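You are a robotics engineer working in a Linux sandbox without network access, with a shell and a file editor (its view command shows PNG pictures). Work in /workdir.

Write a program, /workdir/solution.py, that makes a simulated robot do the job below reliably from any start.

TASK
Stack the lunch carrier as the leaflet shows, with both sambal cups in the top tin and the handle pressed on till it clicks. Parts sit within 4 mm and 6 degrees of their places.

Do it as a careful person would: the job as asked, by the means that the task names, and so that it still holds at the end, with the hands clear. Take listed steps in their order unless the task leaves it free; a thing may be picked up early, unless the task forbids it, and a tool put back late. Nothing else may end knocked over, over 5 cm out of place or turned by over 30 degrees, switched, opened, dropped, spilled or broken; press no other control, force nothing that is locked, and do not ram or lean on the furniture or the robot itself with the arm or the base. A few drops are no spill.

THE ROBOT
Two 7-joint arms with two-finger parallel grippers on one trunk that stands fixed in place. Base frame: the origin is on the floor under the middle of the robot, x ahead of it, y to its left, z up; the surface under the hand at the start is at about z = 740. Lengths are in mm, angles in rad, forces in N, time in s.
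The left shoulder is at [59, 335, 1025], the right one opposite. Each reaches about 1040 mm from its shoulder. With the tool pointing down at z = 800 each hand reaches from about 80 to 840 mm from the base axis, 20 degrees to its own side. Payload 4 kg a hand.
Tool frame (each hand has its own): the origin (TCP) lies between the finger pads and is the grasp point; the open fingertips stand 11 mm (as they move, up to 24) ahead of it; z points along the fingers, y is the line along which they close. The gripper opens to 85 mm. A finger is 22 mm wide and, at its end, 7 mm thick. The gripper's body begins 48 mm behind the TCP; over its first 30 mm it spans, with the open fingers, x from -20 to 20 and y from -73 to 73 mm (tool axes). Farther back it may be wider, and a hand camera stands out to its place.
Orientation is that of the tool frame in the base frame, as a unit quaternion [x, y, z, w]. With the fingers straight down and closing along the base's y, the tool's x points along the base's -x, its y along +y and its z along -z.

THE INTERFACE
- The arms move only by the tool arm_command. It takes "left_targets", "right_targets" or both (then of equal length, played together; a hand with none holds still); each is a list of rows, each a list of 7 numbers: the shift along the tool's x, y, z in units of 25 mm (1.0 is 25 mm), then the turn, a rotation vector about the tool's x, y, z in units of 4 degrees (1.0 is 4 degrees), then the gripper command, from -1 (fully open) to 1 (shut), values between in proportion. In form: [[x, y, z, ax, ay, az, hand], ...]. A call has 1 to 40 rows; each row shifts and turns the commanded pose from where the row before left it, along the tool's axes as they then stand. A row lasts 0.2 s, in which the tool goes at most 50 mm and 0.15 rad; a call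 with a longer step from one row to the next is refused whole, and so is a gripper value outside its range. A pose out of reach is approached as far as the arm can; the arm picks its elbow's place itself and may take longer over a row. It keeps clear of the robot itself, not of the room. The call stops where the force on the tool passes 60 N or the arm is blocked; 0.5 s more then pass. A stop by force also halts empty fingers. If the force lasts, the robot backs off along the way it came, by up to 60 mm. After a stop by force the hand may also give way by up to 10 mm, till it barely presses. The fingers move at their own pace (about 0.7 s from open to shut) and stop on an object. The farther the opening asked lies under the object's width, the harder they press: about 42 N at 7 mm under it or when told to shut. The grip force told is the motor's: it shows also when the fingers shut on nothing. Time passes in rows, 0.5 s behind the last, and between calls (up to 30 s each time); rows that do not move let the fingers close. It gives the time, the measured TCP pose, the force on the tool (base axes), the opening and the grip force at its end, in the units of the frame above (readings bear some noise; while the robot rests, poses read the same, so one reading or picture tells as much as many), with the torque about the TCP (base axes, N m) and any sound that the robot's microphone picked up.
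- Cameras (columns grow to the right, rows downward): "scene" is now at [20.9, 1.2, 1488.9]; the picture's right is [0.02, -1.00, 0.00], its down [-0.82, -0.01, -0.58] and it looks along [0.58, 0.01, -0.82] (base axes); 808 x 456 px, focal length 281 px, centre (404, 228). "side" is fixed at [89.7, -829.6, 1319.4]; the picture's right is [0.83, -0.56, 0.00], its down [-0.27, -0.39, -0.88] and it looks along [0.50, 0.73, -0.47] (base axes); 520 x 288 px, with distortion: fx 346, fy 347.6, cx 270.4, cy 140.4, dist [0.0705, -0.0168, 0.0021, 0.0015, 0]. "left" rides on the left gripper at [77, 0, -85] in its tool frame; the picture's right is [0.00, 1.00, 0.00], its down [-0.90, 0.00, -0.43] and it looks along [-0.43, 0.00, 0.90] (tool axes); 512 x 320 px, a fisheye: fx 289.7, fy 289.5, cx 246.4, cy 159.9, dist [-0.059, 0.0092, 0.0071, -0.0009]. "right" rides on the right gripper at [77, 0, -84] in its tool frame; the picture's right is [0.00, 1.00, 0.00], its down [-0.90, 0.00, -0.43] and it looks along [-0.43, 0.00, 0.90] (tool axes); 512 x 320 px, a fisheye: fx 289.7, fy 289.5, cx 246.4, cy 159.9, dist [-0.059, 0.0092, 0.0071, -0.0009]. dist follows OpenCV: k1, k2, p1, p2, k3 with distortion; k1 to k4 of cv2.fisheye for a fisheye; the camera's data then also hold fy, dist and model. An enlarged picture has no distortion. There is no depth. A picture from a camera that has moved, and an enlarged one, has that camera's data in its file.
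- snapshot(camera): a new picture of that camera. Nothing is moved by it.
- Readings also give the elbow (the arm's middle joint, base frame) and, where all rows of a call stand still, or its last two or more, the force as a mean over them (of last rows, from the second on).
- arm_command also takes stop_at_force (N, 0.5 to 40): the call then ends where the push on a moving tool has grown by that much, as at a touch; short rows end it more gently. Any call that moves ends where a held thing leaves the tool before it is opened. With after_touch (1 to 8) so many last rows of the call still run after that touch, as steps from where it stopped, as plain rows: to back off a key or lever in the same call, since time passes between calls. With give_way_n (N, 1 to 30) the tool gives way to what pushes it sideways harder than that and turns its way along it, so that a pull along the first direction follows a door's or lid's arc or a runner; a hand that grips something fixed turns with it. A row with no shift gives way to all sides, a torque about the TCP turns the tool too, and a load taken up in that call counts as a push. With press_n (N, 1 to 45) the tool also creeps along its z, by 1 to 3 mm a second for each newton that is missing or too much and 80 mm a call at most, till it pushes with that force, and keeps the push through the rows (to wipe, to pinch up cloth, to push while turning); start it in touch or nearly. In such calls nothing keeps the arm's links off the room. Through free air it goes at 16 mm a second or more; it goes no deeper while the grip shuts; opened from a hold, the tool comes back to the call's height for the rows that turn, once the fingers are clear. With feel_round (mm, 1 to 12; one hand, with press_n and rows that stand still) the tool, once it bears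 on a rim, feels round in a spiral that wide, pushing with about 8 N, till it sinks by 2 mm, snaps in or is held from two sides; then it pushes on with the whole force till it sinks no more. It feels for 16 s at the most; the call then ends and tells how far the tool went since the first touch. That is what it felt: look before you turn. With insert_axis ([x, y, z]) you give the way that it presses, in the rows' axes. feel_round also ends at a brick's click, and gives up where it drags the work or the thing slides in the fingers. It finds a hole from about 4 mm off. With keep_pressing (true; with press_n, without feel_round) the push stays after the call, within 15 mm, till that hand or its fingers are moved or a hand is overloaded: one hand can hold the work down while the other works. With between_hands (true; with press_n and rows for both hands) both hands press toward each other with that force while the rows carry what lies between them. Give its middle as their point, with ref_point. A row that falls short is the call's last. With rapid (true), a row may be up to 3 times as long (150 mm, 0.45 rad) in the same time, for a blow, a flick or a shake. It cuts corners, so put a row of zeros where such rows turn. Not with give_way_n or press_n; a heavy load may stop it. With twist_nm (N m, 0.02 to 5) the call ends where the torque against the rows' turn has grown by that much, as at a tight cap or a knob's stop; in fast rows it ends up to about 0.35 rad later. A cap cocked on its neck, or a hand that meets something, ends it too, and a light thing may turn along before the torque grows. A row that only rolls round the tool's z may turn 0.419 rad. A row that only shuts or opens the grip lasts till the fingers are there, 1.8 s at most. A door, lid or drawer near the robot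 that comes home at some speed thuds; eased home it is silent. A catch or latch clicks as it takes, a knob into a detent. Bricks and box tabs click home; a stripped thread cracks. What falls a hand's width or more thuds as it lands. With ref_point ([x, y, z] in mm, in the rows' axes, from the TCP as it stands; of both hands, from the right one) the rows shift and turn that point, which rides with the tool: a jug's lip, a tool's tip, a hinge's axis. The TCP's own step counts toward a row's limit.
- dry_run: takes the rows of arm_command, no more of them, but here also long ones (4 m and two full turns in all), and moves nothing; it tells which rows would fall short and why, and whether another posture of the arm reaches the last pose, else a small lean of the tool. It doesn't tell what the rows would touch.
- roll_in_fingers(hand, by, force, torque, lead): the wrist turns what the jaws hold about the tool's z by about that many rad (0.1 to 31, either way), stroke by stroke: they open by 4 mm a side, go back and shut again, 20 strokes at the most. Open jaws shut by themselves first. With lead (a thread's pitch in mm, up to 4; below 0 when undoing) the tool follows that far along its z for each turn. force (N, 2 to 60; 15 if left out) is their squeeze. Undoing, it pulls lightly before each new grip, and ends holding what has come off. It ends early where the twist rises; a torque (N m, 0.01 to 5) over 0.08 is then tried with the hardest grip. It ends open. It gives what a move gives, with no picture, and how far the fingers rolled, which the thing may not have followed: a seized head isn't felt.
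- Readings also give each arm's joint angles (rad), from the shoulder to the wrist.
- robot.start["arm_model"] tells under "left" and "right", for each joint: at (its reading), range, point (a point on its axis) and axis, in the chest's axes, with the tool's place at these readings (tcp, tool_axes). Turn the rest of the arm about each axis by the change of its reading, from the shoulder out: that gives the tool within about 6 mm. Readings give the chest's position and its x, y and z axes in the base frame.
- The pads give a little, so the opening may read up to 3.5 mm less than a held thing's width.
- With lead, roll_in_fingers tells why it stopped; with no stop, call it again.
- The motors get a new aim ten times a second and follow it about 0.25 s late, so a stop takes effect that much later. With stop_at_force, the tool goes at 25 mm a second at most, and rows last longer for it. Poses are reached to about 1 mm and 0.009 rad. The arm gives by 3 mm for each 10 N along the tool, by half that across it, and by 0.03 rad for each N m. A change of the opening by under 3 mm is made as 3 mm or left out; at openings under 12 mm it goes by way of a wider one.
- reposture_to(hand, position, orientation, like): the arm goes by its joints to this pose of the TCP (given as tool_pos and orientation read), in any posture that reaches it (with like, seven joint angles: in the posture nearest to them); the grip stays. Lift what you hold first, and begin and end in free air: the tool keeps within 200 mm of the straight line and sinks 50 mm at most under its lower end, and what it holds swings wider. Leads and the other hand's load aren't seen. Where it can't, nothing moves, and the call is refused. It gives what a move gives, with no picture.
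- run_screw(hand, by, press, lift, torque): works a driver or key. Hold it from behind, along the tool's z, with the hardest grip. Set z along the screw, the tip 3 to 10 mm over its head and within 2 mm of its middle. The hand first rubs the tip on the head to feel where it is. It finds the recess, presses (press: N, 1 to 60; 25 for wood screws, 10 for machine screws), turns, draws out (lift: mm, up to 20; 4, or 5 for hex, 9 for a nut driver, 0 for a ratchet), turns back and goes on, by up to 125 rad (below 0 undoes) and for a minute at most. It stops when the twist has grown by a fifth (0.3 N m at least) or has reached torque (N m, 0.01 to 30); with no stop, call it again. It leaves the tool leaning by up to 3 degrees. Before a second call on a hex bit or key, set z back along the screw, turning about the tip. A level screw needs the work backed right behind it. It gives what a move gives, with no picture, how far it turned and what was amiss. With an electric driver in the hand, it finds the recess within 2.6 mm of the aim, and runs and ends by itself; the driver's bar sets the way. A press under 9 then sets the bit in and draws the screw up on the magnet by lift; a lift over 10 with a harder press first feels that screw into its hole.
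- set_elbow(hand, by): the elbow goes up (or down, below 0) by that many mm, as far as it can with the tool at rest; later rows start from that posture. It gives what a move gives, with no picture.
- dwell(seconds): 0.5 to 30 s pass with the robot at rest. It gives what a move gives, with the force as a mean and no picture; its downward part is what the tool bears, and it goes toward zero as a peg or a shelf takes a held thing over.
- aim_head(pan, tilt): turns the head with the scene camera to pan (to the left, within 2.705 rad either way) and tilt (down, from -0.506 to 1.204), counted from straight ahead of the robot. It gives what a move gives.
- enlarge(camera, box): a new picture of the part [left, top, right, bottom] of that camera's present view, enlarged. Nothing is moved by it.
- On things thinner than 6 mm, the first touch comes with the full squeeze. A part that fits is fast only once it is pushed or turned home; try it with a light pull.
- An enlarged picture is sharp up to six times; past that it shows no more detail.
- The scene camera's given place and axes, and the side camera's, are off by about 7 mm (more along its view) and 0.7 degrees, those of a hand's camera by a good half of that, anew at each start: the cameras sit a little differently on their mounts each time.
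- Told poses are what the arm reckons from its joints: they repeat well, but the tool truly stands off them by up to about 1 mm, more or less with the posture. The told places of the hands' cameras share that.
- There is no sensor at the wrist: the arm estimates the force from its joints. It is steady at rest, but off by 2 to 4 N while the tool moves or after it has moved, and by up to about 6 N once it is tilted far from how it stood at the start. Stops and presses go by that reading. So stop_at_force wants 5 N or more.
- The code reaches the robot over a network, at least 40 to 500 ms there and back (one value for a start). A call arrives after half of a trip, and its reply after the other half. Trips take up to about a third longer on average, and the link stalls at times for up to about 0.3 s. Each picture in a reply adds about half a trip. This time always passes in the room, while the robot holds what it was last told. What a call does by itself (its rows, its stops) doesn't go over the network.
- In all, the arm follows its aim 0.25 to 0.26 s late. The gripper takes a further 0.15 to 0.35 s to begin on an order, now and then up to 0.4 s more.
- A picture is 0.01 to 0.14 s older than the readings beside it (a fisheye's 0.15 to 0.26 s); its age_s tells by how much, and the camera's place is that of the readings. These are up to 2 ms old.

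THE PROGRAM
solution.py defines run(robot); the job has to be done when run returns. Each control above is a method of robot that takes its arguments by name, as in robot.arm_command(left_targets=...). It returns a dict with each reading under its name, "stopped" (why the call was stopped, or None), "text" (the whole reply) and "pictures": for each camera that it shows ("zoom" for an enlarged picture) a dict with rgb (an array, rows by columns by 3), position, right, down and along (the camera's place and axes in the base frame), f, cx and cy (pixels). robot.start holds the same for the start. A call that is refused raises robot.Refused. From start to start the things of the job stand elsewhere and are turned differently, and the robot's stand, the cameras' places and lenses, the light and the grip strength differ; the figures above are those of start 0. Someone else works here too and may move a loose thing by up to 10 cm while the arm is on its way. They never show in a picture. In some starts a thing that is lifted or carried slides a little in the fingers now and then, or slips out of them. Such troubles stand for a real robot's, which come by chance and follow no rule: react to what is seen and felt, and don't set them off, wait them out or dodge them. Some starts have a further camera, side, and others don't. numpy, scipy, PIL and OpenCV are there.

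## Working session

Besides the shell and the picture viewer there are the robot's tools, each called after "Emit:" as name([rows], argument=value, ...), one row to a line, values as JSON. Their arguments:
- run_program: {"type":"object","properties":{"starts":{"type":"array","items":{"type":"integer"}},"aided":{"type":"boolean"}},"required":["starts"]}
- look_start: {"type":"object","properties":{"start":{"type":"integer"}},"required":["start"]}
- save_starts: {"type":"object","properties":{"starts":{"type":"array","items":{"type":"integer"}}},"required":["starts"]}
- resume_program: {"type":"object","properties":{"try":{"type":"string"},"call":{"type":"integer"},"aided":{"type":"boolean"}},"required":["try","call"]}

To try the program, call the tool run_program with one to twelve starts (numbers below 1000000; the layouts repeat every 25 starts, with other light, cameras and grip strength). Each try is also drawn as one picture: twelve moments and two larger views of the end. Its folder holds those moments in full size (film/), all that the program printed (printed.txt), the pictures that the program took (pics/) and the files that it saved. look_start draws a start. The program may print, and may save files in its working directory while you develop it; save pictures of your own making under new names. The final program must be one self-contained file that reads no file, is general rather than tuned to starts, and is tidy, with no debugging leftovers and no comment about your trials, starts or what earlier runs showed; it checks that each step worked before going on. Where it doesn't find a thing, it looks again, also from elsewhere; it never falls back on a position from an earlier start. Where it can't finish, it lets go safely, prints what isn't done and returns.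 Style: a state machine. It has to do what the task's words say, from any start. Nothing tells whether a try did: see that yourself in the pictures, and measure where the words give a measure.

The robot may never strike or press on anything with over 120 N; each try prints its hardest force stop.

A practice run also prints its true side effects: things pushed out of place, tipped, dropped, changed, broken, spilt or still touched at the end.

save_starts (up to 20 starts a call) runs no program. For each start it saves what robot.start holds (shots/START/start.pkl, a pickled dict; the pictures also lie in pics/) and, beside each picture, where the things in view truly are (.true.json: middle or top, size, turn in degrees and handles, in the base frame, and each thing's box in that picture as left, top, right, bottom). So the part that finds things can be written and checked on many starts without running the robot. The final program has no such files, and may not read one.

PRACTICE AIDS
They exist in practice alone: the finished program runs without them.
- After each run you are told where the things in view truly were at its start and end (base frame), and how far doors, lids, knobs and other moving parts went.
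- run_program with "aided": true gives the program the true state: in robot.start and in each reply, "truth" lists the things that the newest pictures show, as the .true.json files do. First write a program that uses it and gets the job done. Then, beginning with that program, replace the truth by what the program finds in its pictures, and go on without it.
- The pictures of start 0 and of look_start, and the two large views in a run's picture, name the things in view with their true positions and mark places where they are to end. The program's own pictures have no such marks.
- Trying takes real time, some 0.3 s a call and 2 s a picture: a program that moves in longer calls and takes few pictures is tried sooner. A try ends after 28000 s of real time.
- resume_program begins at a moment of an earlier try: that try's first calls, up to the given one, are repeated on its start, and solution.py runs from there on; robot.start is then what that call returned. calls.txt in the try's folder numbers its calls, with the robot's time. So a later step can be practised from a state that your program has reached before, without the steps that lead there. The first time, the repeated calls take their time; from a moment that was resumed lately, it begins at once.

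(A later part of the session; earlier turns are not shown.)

```bash
cd /workdir && cat build.sh && wc -l dev/p*.py dev/debug.py && cat dev/p0_head.py
```

```text
#!/bin/sh
cd /workdir; cat dev/p0_head.py dev/p1_motion.py dev/p2_vision.py dev/p3_job.py > dev/final.py
if [ "$1" = final ]; then cp dev/final.py solution.py; else cat dev/final.py dev/debug.py > solution.py; fi
python3 -m pyflakes dev/final.py 2>/dev/null; python3 -c "exec(open('solution.py').read())"; wc -l dev/final.py
  130 dev/p0_head.py
  485 dev/p1_motion.py
  385 dev/p2_vision.py
  587 dev/p3_job.py
   56 dev/debug.py
 1643 total
"""Stacks a five-tin lunch carrier: the tins, two sambal cups, the lid and the handle.

Lengths are in mm and angles in degrees, except joint angles. A pose is a 4 x 4 matrix.
A part's own frame has z up and x along the line between its lugs, sockets or uprights.
"""
import itertools
from collections import Counter, namedtuple

import cv2
import numpy as np
from scipy.ndimage import map_coordinates, maximum_filter
from scipy.optimize import least_squares
from scipy.spatial import Delaunay
from scipy.spatial.transform import Rotation

TABLE = 740.0
TINS = ("green", "yellow", "blue", "pink", "cream")
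CUPS = ("cup 1", "cup 2")
ORDER = TINS + CUPS + ("lid", "handle")

# The parts. Origins: frame, middle of the foot; tin, middle of the rim; cup, middle of
# the cap; lid, middle of the plate's top; handle, middle of the black grip.
POST_X, POST_TOP, BASE_R, BASE_TOP = 68.0, 247.0, 62.0, 7.0
TIN_R, TIN_INNER, TIN_H, TIN_PITCH, TIN_FLOOR = 60.0, 56.5, 46.0, 42.0, 7.0
FIRST_RIM = 50.0
LUG_TOP, LUG_BOTTOM, LUG_END = -8.0, -16.0, 73.5
CUP_R, CUP_H, CUP_X = 22.0, 27.0, 29.0
LID_R, LID_H, LID_PLATE, KNOB_R, KNOB_H = 61.0, 8.0, 2.0, 11.0, 24.0
GRIP_R, GRIP_HALF, BAR_UNDER, SOCKET_END = 8.0, 35.0, -40.0, -56.0


class Setback(Exception):
    """A step did not work out; the message says what was seen or felt."""


# ---------------------------------------------------------------- geometry

def pose(x=0.0, y=0.0, z=0.0, heading=0.0, lean=0.0, roll=0.0):
    return poses(np.array([[x, y, z, heading, lean, roll]], float))[0]


def poses(vectors):
    result = np.tile(np.eye(4), (len(vectors), 1, 1))
    result[:, :3, :3] = Rotation.from_euler("ZYX", vectors[:, 3:], degrees=True).as_matrix()
    result[:, :3, 3] = vectors[:, :3]
    return result


def vector(T):
    """The arguments of pose() that give T, with the roll between 0 and 360."""
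    angles = Rotation.from_matrix(T[:3, :3]).as_euler("ZYX", degrees=True)
    return np.r_[T[:3, 3], angles[:2], angles[2] % 360]


def apply(T, points):
    return np.asarray(points, float) @ T[:3, :3].T + T[:3, 3]


def inverse(T):
    return np.linalg.inv(T)


def raised(T, dz):
    return pose(z=dz) @ T


def wrap(angle, period=360.0):
    return (angle + period / 2) % period - period / 2


def heading_of(T):
    return np.degrees(np.arctan2(T[1, 0], T[0, 0]))


def tilt_of(T):
    return np.degrees(np.arccos(np.clip(T[2, 2], -1, 1)))


def gap(A, B):
    """Distance and angle between two poses."""
    turn = Rotation.from_matrix(A[:3, :3].T @ B[:3, :3]).magnitude()
    return np.linalg.norm(A[:3, 3] - B[:3, 3]), np.degrees(turn)


def between(A, B, shares):
    """Poses at these shares of the straight way from A to B."""
    t = np.array(shares, float)[:, None]
    turn = Rotation.from_matrix(A[:3, :3].T @ B[:3, :3]).as_rotvec()
    result = np.tile(np.eye(4), (len(t), 1, 1))
    result[:, :3, :3] = A[:3, :3] @ Rotation.from_rotvec(t * turn).as_matrix()
    result[:, :3, 3] = A[:3, 3] + t * (B[:3, 3] - A[:3, 3])
    return result


def line(A, B):
    distance, angle = gap(A, B)
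    return between(A, B, np.linspace(0, 1, 2 + int(max(distance / 35, angle / 10))))


def ring(radius, z, count=12):
    a = np.linspace(0, 2 * np.pi, count, endpoint=False)
    return np.c_[radius * np.cos(a), radius * np.sin(a), np.full(count, float(z))]


def corners(xs, ys, zs):
    return np.array(list(itertools.product(xs, ys, zs)), float)


def kind_of(name):
    return "tin" if name in TINS else name.split()[0]


def resting(name, x, y, heading=0.0):
    """The pose of a part that lies on the table."""
    kind = kind_of(name)
    if kind == "handle":
        return pose(x, y, TABLE + GRIP_R, heading, 0, 93)
    return pose(x, y, TABLE + {"frame": 0, "tin": TIN_H, "cup": CUP_H, "lid": LID_H}[kind], heading)


def seat_of(name):
    """A part's place in the finished carrier, in the frame's axes."""
    top = FIRST_RIM + TIN_PITCH * (len(TINS) - 1)
    if name in TINS:
        return pose(z=FIRST_RIM + TIN_PITCH * TINS.index(name))
    if name == "lid":
        return pose(z=top + LID_PLATE)
    if name == "handle":
        return pose(z=POST_TOP - BAR_UNDER)
    return pose(CUP_X if name == "cup 1" else -CUP_X, 0, top - TIN_H + TIN_FLOOR + CUP_H)
```

```bash
cd /workdir && cat dev/p1_motion.py
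```

```text
# ---------------------------------------------------------------- arms

class Chain:
    """An arm's kinematics; predicts the joint angles along a path of tool poses."""

    EASY = np.array([[-2.9, 2.9], [-2.1, 2.1], [-2.9, 2.9], [0.33, 2.45],
                     [-2.9, 2.9], [-1.99, 1.99], [-2.97, 2.97]])

    def __init__(self, model, chest):
        self.zero = np.array(model["at"])
        self.points = np.array(model["point"]) + chest
        self.axes = np.array(model["axis"]) / np.linalg.norm(model["axis"], axis=1)[:, None]
        self.cross = np.array([np.cross(np.eye(3), axis) for axis in self.axes])
        self.tcp = np.array(model["tcp"]) + chest
        self.tool = np.array(model["tool_axes"]).T
        self.shoulder = self.points[1]

    def forward(self, joints):
        """The tool's position and axes, the Jacobian with lengths in units of 300 mm, and the elbow."""
        d = (joints - self.zero)[:, None, None]
        turns = np.eye(3) + np.sin(d) * self.cross + (1 - np.cos(d)) * (self.cross @ self.cross)
        R, shift = np.eye(3), np.zeros(3)
        axes, points = np.empty((7, 3)), np.empty((7, 3))
        for i in range(7):
            axes[i], points[i] = R @ self.axes[i], R @ self.points[i] + shift
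            R = R @ turns[i]
            shift = points[i] - R @ self.points[i]
        tcp = R @ self.tcp + shift
        return tcp, R @ self.tool, np.vstack([np.cross(axes, tcp - points).T / 300, axes.T]), points[3]

    def follow(self, joints, path):
        """The joints at the path's end and how strained the way is, or None if it can't be gone."""
        allowed = min(0.0, self.margin(joints) - 0.02)
        least = np.inf
        for T in path:
            before = joints
            for _ in range(8):
                tcp, R, J, elbow = self.forward(joints)
                E = T[:3, :3] @ R.T
                error = np.r_[(T[:3, 3] - tcp) / 300, (E - E.T)[[2, 0, 1], [1, 2, 0]] / 2]
                if np.abs(error).max() < 3e-3:
                    break
                joints = joints + J.T @ np.linalg.solve(J @ J.T + 1e-3 * np.eye(6), error)
            else:
                return None
            least = min(least, self.margin(joints))
            if least < allowed or np.abs(joints - before).max() > 0.9 or elbow[2] < self.shoulder[2] + 20:
                return None
        return joints, max(0.0, 1 - least / 0.3) ** 2

    def margin(self, joints):
        return np.minimum(joints - self.EASY[:, 0], self.EASY[:, 1] - joints).min()

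    def span(self, T):
        """From the shoulder to the wrist, with the tool at this pose."""
        return T[:3, 3] - 310 * T[:3, 2] - self.shoulder

    def may_reach(self, T):
        return 260 < np.linalg.norm(self.span(T)) < 728

    def awkwardness(self, T):
        """Grows toward the end of the arm's reach, and as the hand's camera turns to face the shoulder."""
        span = self.span(T)
        facing = abs(wrap(heading_of(T) - np.degrees(np.arctan2(-span[1], -span[0]))))
        return max(0, (np.linalg.norm(span) - 640) / 70) ** 2 + max(0, 1 - facing / 35) ** 2


class Link:
    """The robot together with its latest readings."""

    def __init__(self, robot):
        self.robot = robot
        self.state = dict(robot.start)
        self.heard = ""

    def call(self, control, **arguments):
        try:
            reply = getattr(self.robot, control)(**arguments)
        except self.robot.Refused as refusal:
            raise Setback(f"{control} was refused: {refusal}") from None
        self.state.update(reply)
        self.heard += str(reply.get("heard") or "")
        return reply

    def enlarge(self, camera, whole, pixels):
        """A new picture of that part of the camera's whole picture which holds the pixels."""
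        size = whole["rgb"].shape[1::-1]
        box = np.clip([pixels.min(axis=0), pixels.max(axis=0)], 0, size)
        return self.call("enlarge", camera=camera, box=box.ravel().tolist())["pictures"]["zoom"]


class Hand:
    """One arm with its gripper and camera."""

    def __init__(self, link, side):
        self.link, self.side = link, side
        self.sign = 1 if side == "left" else -1
        self.chain = Chain(link.state["arm_model"][side], np.array(link.state["chest position"]))
        self.home = pose(340, 500 * self.sign, 1120, -95 * self.sign, 0, 180)
        self.home_joints = None
        self.opening = 85.0
        self.lens = link.state["pictures"][side]
        self.mount = inverse(self.pose) @ camera_pose(self.lens)
        self.correction = np.eye(4)
        self.calibrated = False

    def reading(self, name):
        return np.array(self.link.state[f"{self.side}_{name}"], float)

    @property
    def pose(self):
        T = np.eye(4)
        T[:3, :3] = Rotation.from_quat(self.reading("orientation")).as_matrix()
        T[:3, 3] = self.reading("tool_pos")
        return T

    @property
    def joints(self):
        return self.reading("joint angles")

    @property
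    def width(self):
        return float(self.reading("grip_width"))

    def row(self, A, B):
        step = inverse(A) @ B
        turn = Rotation.from_matrix(step[:3, :3]).as_rotvec(degrees=True)
        return [*map(float, step[:3, 3] / 25), *map(float, turn / 4), 1 - 2 * self.opening / 85]

    def still(self, count):
        return [self.row(np.eye(4), np.eye(4))] * count

    def rows(self, path, speed):
        """Rows along the path that start and end gently; speed is in mm a row."""
        steps = np.array([gap(A, B) for A, B in itertools.pairwise(path)])
        clock = np.r_[0, np.cumsum(np.maximum(steps[:, 0] / speed, steps[:, 1] / min(7.5, speed / 4)) + 1e-6)]
        count = int(np.ceil(clock[-1])) + (3 if clock[-1] > 1 else 0)
        pace = np.minimum(1, np.minimum(np.arange(count) + 0.7, count - np.arange(count) - 0.3) / 2.5)
        stops = [path[0]]
        for moment in np.cumsum(pace) / pace.sum() * clock[-1]:
            i = min(np.searchsorted(clock, moment, "right") - 1, len(steps) - 1)
            stops.append(between(path[i], path[i + 1], [min(1, (moment - clock[i]) / (clock[i + 1] - clock[i]))])[0])
        return [self.row(A, B) for A, B in itertools.pairwise(stops)]

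    def send(self, rows, **options):
        """Plays the rows; returns why they were stopped, or None."""
        for batch in np.array_split(rows, -(-len(rows) // 40)):
            stopped = self.link.call("arm_command", **{f"{self.side}_targets": batch.tolist()}, **options)["stopped"]
            if stopped:
                return stopped
        return None

    def travel(self, legs, speed=42.0):
        """Goes along the legs of a route through free air."""
        stopped = self.send([row for leg in legs for row in self.rows(leg, speed)] + self.still(1))
        if stopped:
            raise Setback(f"the {self.side} arm was {stopped}")
        distance, angle = gap(self.pose, legs[-1][-1])
        if distance > 10 or angle > 4:
            raise Setback(f"the {self.side} arm fell short by {distance:.0f} mm and {angle:.0f} degrees")

    def move(self, target, speed=25.0):
        self.travel([line(self.pose, target)], speed)

    def feel(self, target, force, speed=5.0):
        """Goes straight to the target unless it touches something first; returns whether it stopped."""
        return bool(self.send(self.rows(line(self.pose, target), speed), stop_at_force=force))

    def grip(self, opening):
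        self.opening = float(np.clip(opening, 0, 85))
        self.send(self.still(1))

    def view(self, points, solids=()):
        """A new picture of the hand's camera, enlarged round these points."""
        local = apply(inverse(self.pose @ self.mount @ self.correction), points)
        flat = np.clip(local[:, :2] / np.maximum(local[:, 2:], 20), (-0.95, -0.48), (0.95, 0.48))
        low, high = flat.min(axis=0) - 0.1, flat.max(axis=0) + 0.1
        square = corners((low[0], high[0]), (low[1], high[1]), (0,))[:, :2]
        lens = self.lens
        matrix = np.array([[lens["f"], 0, lens["cx"]], [0, lens["fy"], lens["cy"]], [0, 0, 1]])
        pixels = cv2.fisheye.distortPoints(square[None], matrix, np.array(lens["dist"], float))[0]
        picture = self.link.enlarge(self.side, lens, pixels)
        return View(picture, self.correction, [(self.width, self.pose), *solids])


# ---------------------------------------------------------------- planning

# tool: the tool's pose in the part's frame; opening, squeeze, release: the openings before, during
# and after the hold; width: what the fingers then measure; stacks: whether the part can be stacked so.
Grasp = namedtuple("Grasp", "tool opening squeeze release width stacks cost")
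Plan = namedtuple("Plan", "hand grasp turn end relay cost")

UNDERSIDES = {
    "tin": np.vstack([ring(TIN_R, -TIN_H, 16), ring(30, -TIN_H, 5), corners((-LUG_END, LUG_END), (0,), (LUG_BOTTOM,))]),
    "cup": ring(CUP_R, -CUP_H, 6),
    "lid": np.vstack([ring(LID_R, -LID_H, 16), ring(30, -LID_H, 5)]),
    "handle": corners(np.linspace(-LUG_END, LUG_END, 7), (-10, 10), (SOCKET_END, -25)),
}
# The height over the table at which a part waits above the carrier.
HOVER = {"tin": POST_TOP + 12 + TIN_H, "cup": POST_TOP + 14, "lid": POST_TOP + 20, "handle": POST_TOP + 14 - SOCKET_END}
OVER_GRASP = 32.0


def tip_ahead(opening):
    return 24 - 13 * (opening / 85) ** 2


def gripper_outline(opening):
    half = opening / 2
    return np.vstack([
        corners((-11, 11), (-half - 7, -half, half, half + 7), (tip_ahead(opening),)),
        corners((-11, 11), (-half - 13, half + 13), (tip_ahead(opening) - 7,)),
        corners((-18, 18), (-half - 30, half + 30), (tip_ahead(opening) - 45,)),
        corners((-20, 20), (-max(63, half + 31), -30, 0, 30, max(63, half + 31)), (-62,)),
        corners((-56, 40, 68, 100), (-15, 15), (-85,)),
        corners((50, 80), (-46, 0, 46), (-138,)),
        *(ring(45, z, 8) for z in (-110, -170, -220, -270, -320))])


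def grasps(name):
    """Ways to hold a part: a tin by its wall, a cup by its sides, the lid by its knob, the handle by its grip."""
    kind, result = kind_of(name), []
    if kind == "tin":
        best = 68 if name == "cream" else 93
        for around, side, lean in itertools.product((best, 40, 135), (1, -1), (0, 10, 20, 27)):
            tool = pose(heading=side * around) @ pose(58.2, 0, -11, -side * 90, lean, 180) @ pose(z=-17)
            result.append(Grasp(tool, 26, 0, 18, 3.8, around == best, (lean / 25) ** 2))
    elif kind == "cup":
        for lean in (0, 10, -10, 20, -20, 27, -27):
            tool = pose(0, 0, -5, 0, lean, 180) @ pose(z=-14)
            result.append(Grasp(tool, 70, 40, 50, 43.5, True, (lean / 20) ** 2))
    elif kind == "lid":
        for lean in (0, 15, 30):
            tool = pose(0, 0, KNOB_H - 9, 0, lean, 180) @ pose(z=-15)
            result.append(Grasp(tool, 55, 0, 45, 2 * KNOB_R, True, (lean / 35) ** 2))
    else:
        for heading, lean, roll in itertools.product((0, 180), (0, 12, -12, 22, -22), (0, 10, -10, 18, -18)):
            back = 17 + abs(lean) / 5 + abs(roll) / 4.8
            tool = pose(roll=-93) @ pose(0, 0, 0, heading, lean, 180 + roll) @ pose(z=-back)
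            result.append(Grasp(tool, 34 - abs(roll) / 1.8, 0, 32 - abs(roll) / 2, 2 * GRIP_R,
                                roll == 0 and abs(lean) < 15, (lean / 14) ** 2 + (roll / 9) ** 2))
    return result


class World:
    """Where the things are, and routes between them."""

    def __init__(self):
        self.loose = {}         # poses of the parts that are neither held nor stacked
        self.frame = None
        self.stacked = {}       # poses of the stacked parts, in the frame's axes
        self.leaflet = set()    # cylinders
        self.known_table = []   # places where a part has stood

    def top_tin(self):
        return next((name for name in TINS[::-1] if name in self.stacked), None)

    def on_carrier(self, T):
        return np.linalg.norm(T[:2, 3] - self.frame[:2, 3]) < BASE_R

    def carrier_shapes(self, margin):
        level = self.stacked[self.top_tin()][2, 3] if self.stacked else BASE_TOP
        shapes = [([(0, 0, 0)], BASE_R, level), ([(-POST_X, 0, 0), (POST_X, 0, 0)], 12 + margin, POST_TOP)]
        if "lid" in self.stacked:
            shapes.append(([(0, 0, 0)], 15, POST_TOP))
        if "handle" in self.stacked:
            shapes.append((corners((-60, -30, 0, 30, 60), (0,), (0,)), 20, POST_TOP + 50))
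        return [(self.frame, at, radius, TABLE + top) for at, radius, top in shapes]

    def obstacles(self, without=(), margin=0):
        """Upright cylinders, as rows of x, y, radius and top; the margin widens the frame's uprights."""
        shapes = [] if self.frame is None or "frame" in without else self.carrier_shapes(margin)
        for name, T in self.loose.items():
            if name in without:
                continue
            if name in TINS:
                shapes += [(T, [(0, 0, 0)], TIN_R, T[2, 3]), (T, [(-66, 0, 0), (66, 0, 0)], 11, T[2, 3])]
            elif name == "handle":
                shapes.append((T, corners((-55, -20, 20, 55), (0,), (-40, -10)), 20, T[2, 3] + 14))
            elif name == "lid":
                shapes += [(T, [(0, 0, 0)], LID_R, T[2, 3]), (T, [(0, 0, 0)], 14, T[2, 3] + KNOB_H)]
            else:
                shapes.append((T, [(0, 0, 0)], CUP_R, T[2, 3]))
        cylinders = [(*p[:2], radius, top) for T, at, radius, top in shapes for p in apply(T, at)]
        return np.array(cylinders + sorted(self.leaflet)).reshape(-1, 4)

    @staticmethod
    def lift(path, body, obstacles, aside, above):
        """How far each pose has to rise for the body to clear the table and the obstacles."""
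        points = body @ path[:, :3, :3].transpose(0, 2, 1) + path[:, None, :3, 3]
        floor = np.full(points.shape[:2], TABLE)
        low, high = points.min(axis=(0, 1)), points.max(axis=(0, 1))
        for x, y, radius, top in obstacles:
            reach = radius + aside
            if low[0] - reach < x < high[0] + reach and low[1] - reach < y < high[1] + reach:
                near = np.hypot(points[..., 0] - x, points[..., 1] - y) < reach
                floor[near] = np.maximum(floor[near], top)
        return (floor + above - points[..., 2]).max(axis=1)

    def routes(self, start, end, body, obstacles):
        """Routes as lists of legs, with their costs: straight up, over everything in the way, straight down."""
        a, b = vector(start), vector(end)
        short = wrap(b[3] - a[3])
        across = np.array([a[1] - b[1], b[0] - a[0]])
        across /= max(np.linalg.norm(across), 150.0)
        for bow, turn in itertools.product((0, 110, -110, 220, -220), (short, short - np.copysign(360, short))):
            b[3] = a[3] + turn
            count = 3 + int(max((np.linalg.norm(b[:3] - a[:3]) + abs(bow)) / 22, np.abs(b[3:] - a[3:]).max() / 8))
            t = np.linspace(0, 1, count)[:, None]
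            way = a + t * (b - a)
            way[:, :2] += np.sin(np.pi * t) * bow * across
            need = way[:, 2] + np.maximum(0, self.lift(poses(way), body, obstacles, 22, 12))
            need = np.maximum(need, np.r_[need[1:], 0])
            run = np.r_[0, np.cumsum(np.linalg.norm(np.diff(way[:, :2], axis=0), axis=1))]
            way[:, 2] = (need - 0.8 * np.maximum(0, np.abs(run - run[:, None]) - 20)).max(axis=1)
            over = poses(way)
            legs = [line(start, over[0]), over, line(over[-1], end)]
            yield [leg for leg in legs if leg is over or gap(leg[0], leg[-1])[0] > 0.01], abs(turn) / 900 + abs(bow) / 700

    def route(self, hand, joints, start, end, body, obstacles):
        """The first route that the arm can go: its legs, the joints at its end and its cost."""
        for legs, cost in self.routes(start, end, body, obstacles) if hand.chain.may_reach(end) else ():
            path = np.concatenate(legs)
            if all(hand.chain.may_reach(T) for T in path[2:]):
                gone = hand.chain.follow(joints, path)
                if gone:
                    return legs, gone[0], cost + gone[1]
        return None

    def vantage(self, hand, tool, target, offset):
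        """A free pose with the target at that offset from the TCP, turned like the tool and leaning as the reach asks."""
        upright = tool @ pose(*(apply(inverse(tool), target) - offset))
        away = target - hand.chain.shoulder
        pivot = pose(*target, np.degrees(np.arctan2(away[1], away[0])))
        for lean in range(0, 41, 8):
            T = pivot @ pose(lean=-lean) @ inverse(pivot) @ upright
            T = raised(T, max(0, self.lift(T[None], gripper_outline(85), self.obstacles(), 24, 15)[0]))
            if np.linalg.norm(hand.chain.span(T)) < 695:
                break
        return T

    def look_pose(self, hand, name, part, tool):
        """Where the hand stands, turned as for the grasp, to see the whole part clear of the fingers."""
        middle = apply(part, [0, 0, -24 if name == "handle" else 0])
        aside = apply(inverse(tool), middle)[1] / 2
        return self.vantage(hand, tool, middle, (30, 0, 100) if kind_of(name) == "cup" else (40, aside, 135))

    def ends(self, name, frame=None):
        """The poses in which the part fits the carrier."""
        frame = self.frame if frame is None else frame
        return [frame @ seat_of(name) @ pose(heading=h) for h in range(0, 360, 30 if name == "lid" else 180)]

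    @staticmethod
    def hover(name, end, relay):
        return raised(end, 40 if relay else TABLE + HOVER[kind_of(name)] - end[2, 3])

    def picks(self, hand, name, part):
        """Grasps of the part that touch nothing else, each with the turn of the part it uses and a cost."""
        kind, in_carrier = kind_of(name), self.on_carrier(part)
        obstacles = self.obstacles((name, "frame") if in_carrier else (name,))
        turns = (0,) if kind == "handle" else (0, 180) if kind == "tin" or in_carrier else range(0, 360, 45)
        for grasp, turn in itertools.product(grasps(name), turns):
            tool = part @ pose(heading=turn) @ grasp.tool
            if in_carrier:
                grasp = grasp._replace(opening=grasp.release)
            if hand.chain.may_reach(raised(tool, OVER_GRASP)) and not (in_carrier and not self.fits(name, grasp, tool)):
                for aside, cost in ((22, 0.0), (12, 0.4), (4, 1.5)):
                    if self.lift(tool[None], gripper_outline(grasp.opening), obstacles, aside, -3)[0] <= 0:
                        yield grasp, turn, cost
                        break

    def fits(self, name, grasp, tool, frame=None):
        """Whether the hand has room at the carrier; with a cup, it may not lean far toward the nearer upright."""
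        local = inverse(self.frame if frame is None else frame) @ tool
        cup = local @ inverse(grasp.tool)
        return grasp.stacks and not (kind_of(name) == "cup" and -local[0, 2] * np.sign(cup[0, 3]) > 0.2)

    def drops(self, hand, name, grasp, ends, relay):
        """Those of the ends to which the hand may bring the part with this grasp, each with a cost."""
        obstacles = self.obstacles((name,)) if relay else None
        for end in ends:
            tool, over = end @ grasp.tool, self.hover(name, end, relay) @ grasp.tool
            if hand.chain.may_reach(over) and hand.chain.may_reach(tool) and (
                    self.lift(tool[None], gripper_outline(grasp.release), obstacles, 15, -3)[0] <= 0 if relay
                    else self.fits(name, grasp, tool)):
                yield end, hand.chain.awkwardness(over)

    @staticmethod
    def carried(name, grasp):
        return np.vstack([gripper_outline(grasp.width), apply(inverse(grasp.tool), UNDERSIDES[kind_of(name)])])

    def approach(self, hand, name, part, pick, grasp):
        """The joints and the cost after looking at the part and going down to it, or None."""
        joints, start, total = hand.joints, hand.pose, 0.0
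        for stop in self.look_pose(hand, name, part, pick), raised(pick, OVER_GRASP):
            way = self.route(hand, joints, start, stop, gripper_outline(grasp.opening), self.obstacles())
            if not way:
                return None
            joints, start, total = way[1], stop, total + way[2] / 2
        down = hand.chain.follow(joints, line(start, pick))
        return down and (down[0], total + down[1])

    def delivery(self, hand, joints, start, name, grasp, end, relay):
        """The cost of carrying the part to the end, or None."""
        over = self.hover(name, end, relay) @ grasp.tool
        way = self.route(hand, joints, start, over, self.carried(name, grasp), self.obstacles((name,)))
        down = way and hand.chain.follow(way[1], line(raised(over, 8), end @ grasp.tool))
        return down and way[2] + 2 * down[1] + 1e-3

    def plan(self, hands, name, part, ends, relay=False, enough=4):
        """The cheapest of the first few workable ways to pick the part up and bring it to one of the ends."""
        options = []
        for hand in hands:
            drops = {}
            for grasp, turn, cost in self.picks(hand, name, part):
                pick, key = part @ pose(heading=turn) @ grasp.tool, grasp.tool.tobytes()
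                if key not in drops:
                    drops[key] = list(self.drops(hand, name, grasp, ends, relay))
                cost += grasp.cost + hand.chain.awkwardness(pick)
                options += [(cost + more, hand, grasp, turn, end, pick) for end, more in drops[key]]
        plans, approaches = [], {}
        for guess, hand, grasp, turn, end, pick in sorted(options, key=lambda option: option[0])[:80]:
            key = hand.side, pick.tobytes()
            if key not in approaches:
                approaches[key] = self.approach(hand, name, part, pick, grasp)
            cost = approaches[key] and self.delivery(hand, approaches[key][0], pick, name, grasp, end, relay)
            if cost:
                plans.append(Plan(hand, grasp, turn, end, relay, guess + approaches[key][1] + cost))
                if len(plans) == enough:
                    break
        return min(plans, key=lambda plan: plan.cost, default=None)

    def plan_held(self, hand, name, grasp, ends, relay=False):
        """A way to bring the part that the hand holds to one of the ends."""
        for end, cost in sorted(self.drops(hand, name, grasp, ends, relay), key=lambda drop: drop[1]):
            if self.delivery(hand, hand.joints, hand.pose, name, grasp, end, relay):
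                return Plan(hand, grasp, 0, end, relay, cost)
        return None

    def free_spots(self, name):
        """For each of a few free spots of the table, the best first: the part's poses there."""
        obstacles = self.obstacles((name,))
        spots = corners(np.arange(350, 760, 20), np.arange(-480, 481, 20), (0,))[:, :2]
        spots = spots[Delaunay(self.known_table, qhull_options="QJ").find_simplex(spots) >= 0]
        room = (np.linalg.norm(spots[:, None] - obstacles[:, :2], axis=-1) - obstacles[:, 2]).min(axis=1)
        room -= 30 if kind_of(name) == "cup" else 88
        rank = np.linalg.norm(spots - (480, 0), axis=1) - 3 * np.minimum(room, 50)
        chosen = []
        for spot in spots[room > 0][np.argsort(rank[room > 0])]:
            if len(chosen) < 10 and all(np.linalg.norm(spot - other) > 90 for other in chosen):
                chosen.append(spot)
                yield [resting(name, *spot, heading) for heading in range(0, 360, 45)]

    def plan_relay(self, hands, name, part):
        """A plan that sets the part down on a free spot from which it can be stacked."""
        for ends in self.free_spots(name):
            while plan := self.plan(hands, name, part, ends, relay=True, enough=1):
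                if self.plan(hands, name, plan.end, self.ends(name), enough=1):
                    return plan
                ends = [end for end in ends if end is not plan.end and kind_of(name) in ("tin", "handle")]
        return None

    def strain(self, hands, frame):
        """How hard it is to reach into the top tin with the frame at this pose."""
        def costs(name):
            for hand, grasp, end in itertools.product(hands, grasps(name), self.ends(name, frame)):
                over = self.hover(name, end, False) @ grasp.tool
                if self.fits(name, grasp, end @ grasp.tool, frame):
                    yield grasp.cost + hand.chain.awkwardness(over) + 5 * (not hand.chain.may_reach(over))
        return max(min(costs(name)) for name in CUPS)

    def handier_frame(self, hands):
        """A pose for the frame, a little nearer or turned, if it stands almost out of reach; else None."""
        obstacles = self.obstacles(("frame",))
        best, least = None, self.strain(hands, self.frame) - 0.8
        for (x, y), turn in itertools.product([(0, 0), (-35, 0), (-28, 20), (-28, -20), (-18, 0)], (0, 18, -18)):
            frame = pose(x, y) @ self.frame @ pose(heading=turn)
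            outline = apply(frame, np.vstack([ring(BASE_R, 0, 24), corners((-LUG_END, LUG_END), (-10, 10), (0,))]))
            room = (np.linalg.norm(outline[:, None, :2] - obstacles[:, :2], axis=-1) - obstacles[:, 2]).min()
            strain = self.strain(hands, frame) + abs(turn) / 60
            if room > 18 and strain < least:
                best, least = frame, strain
        return best
```

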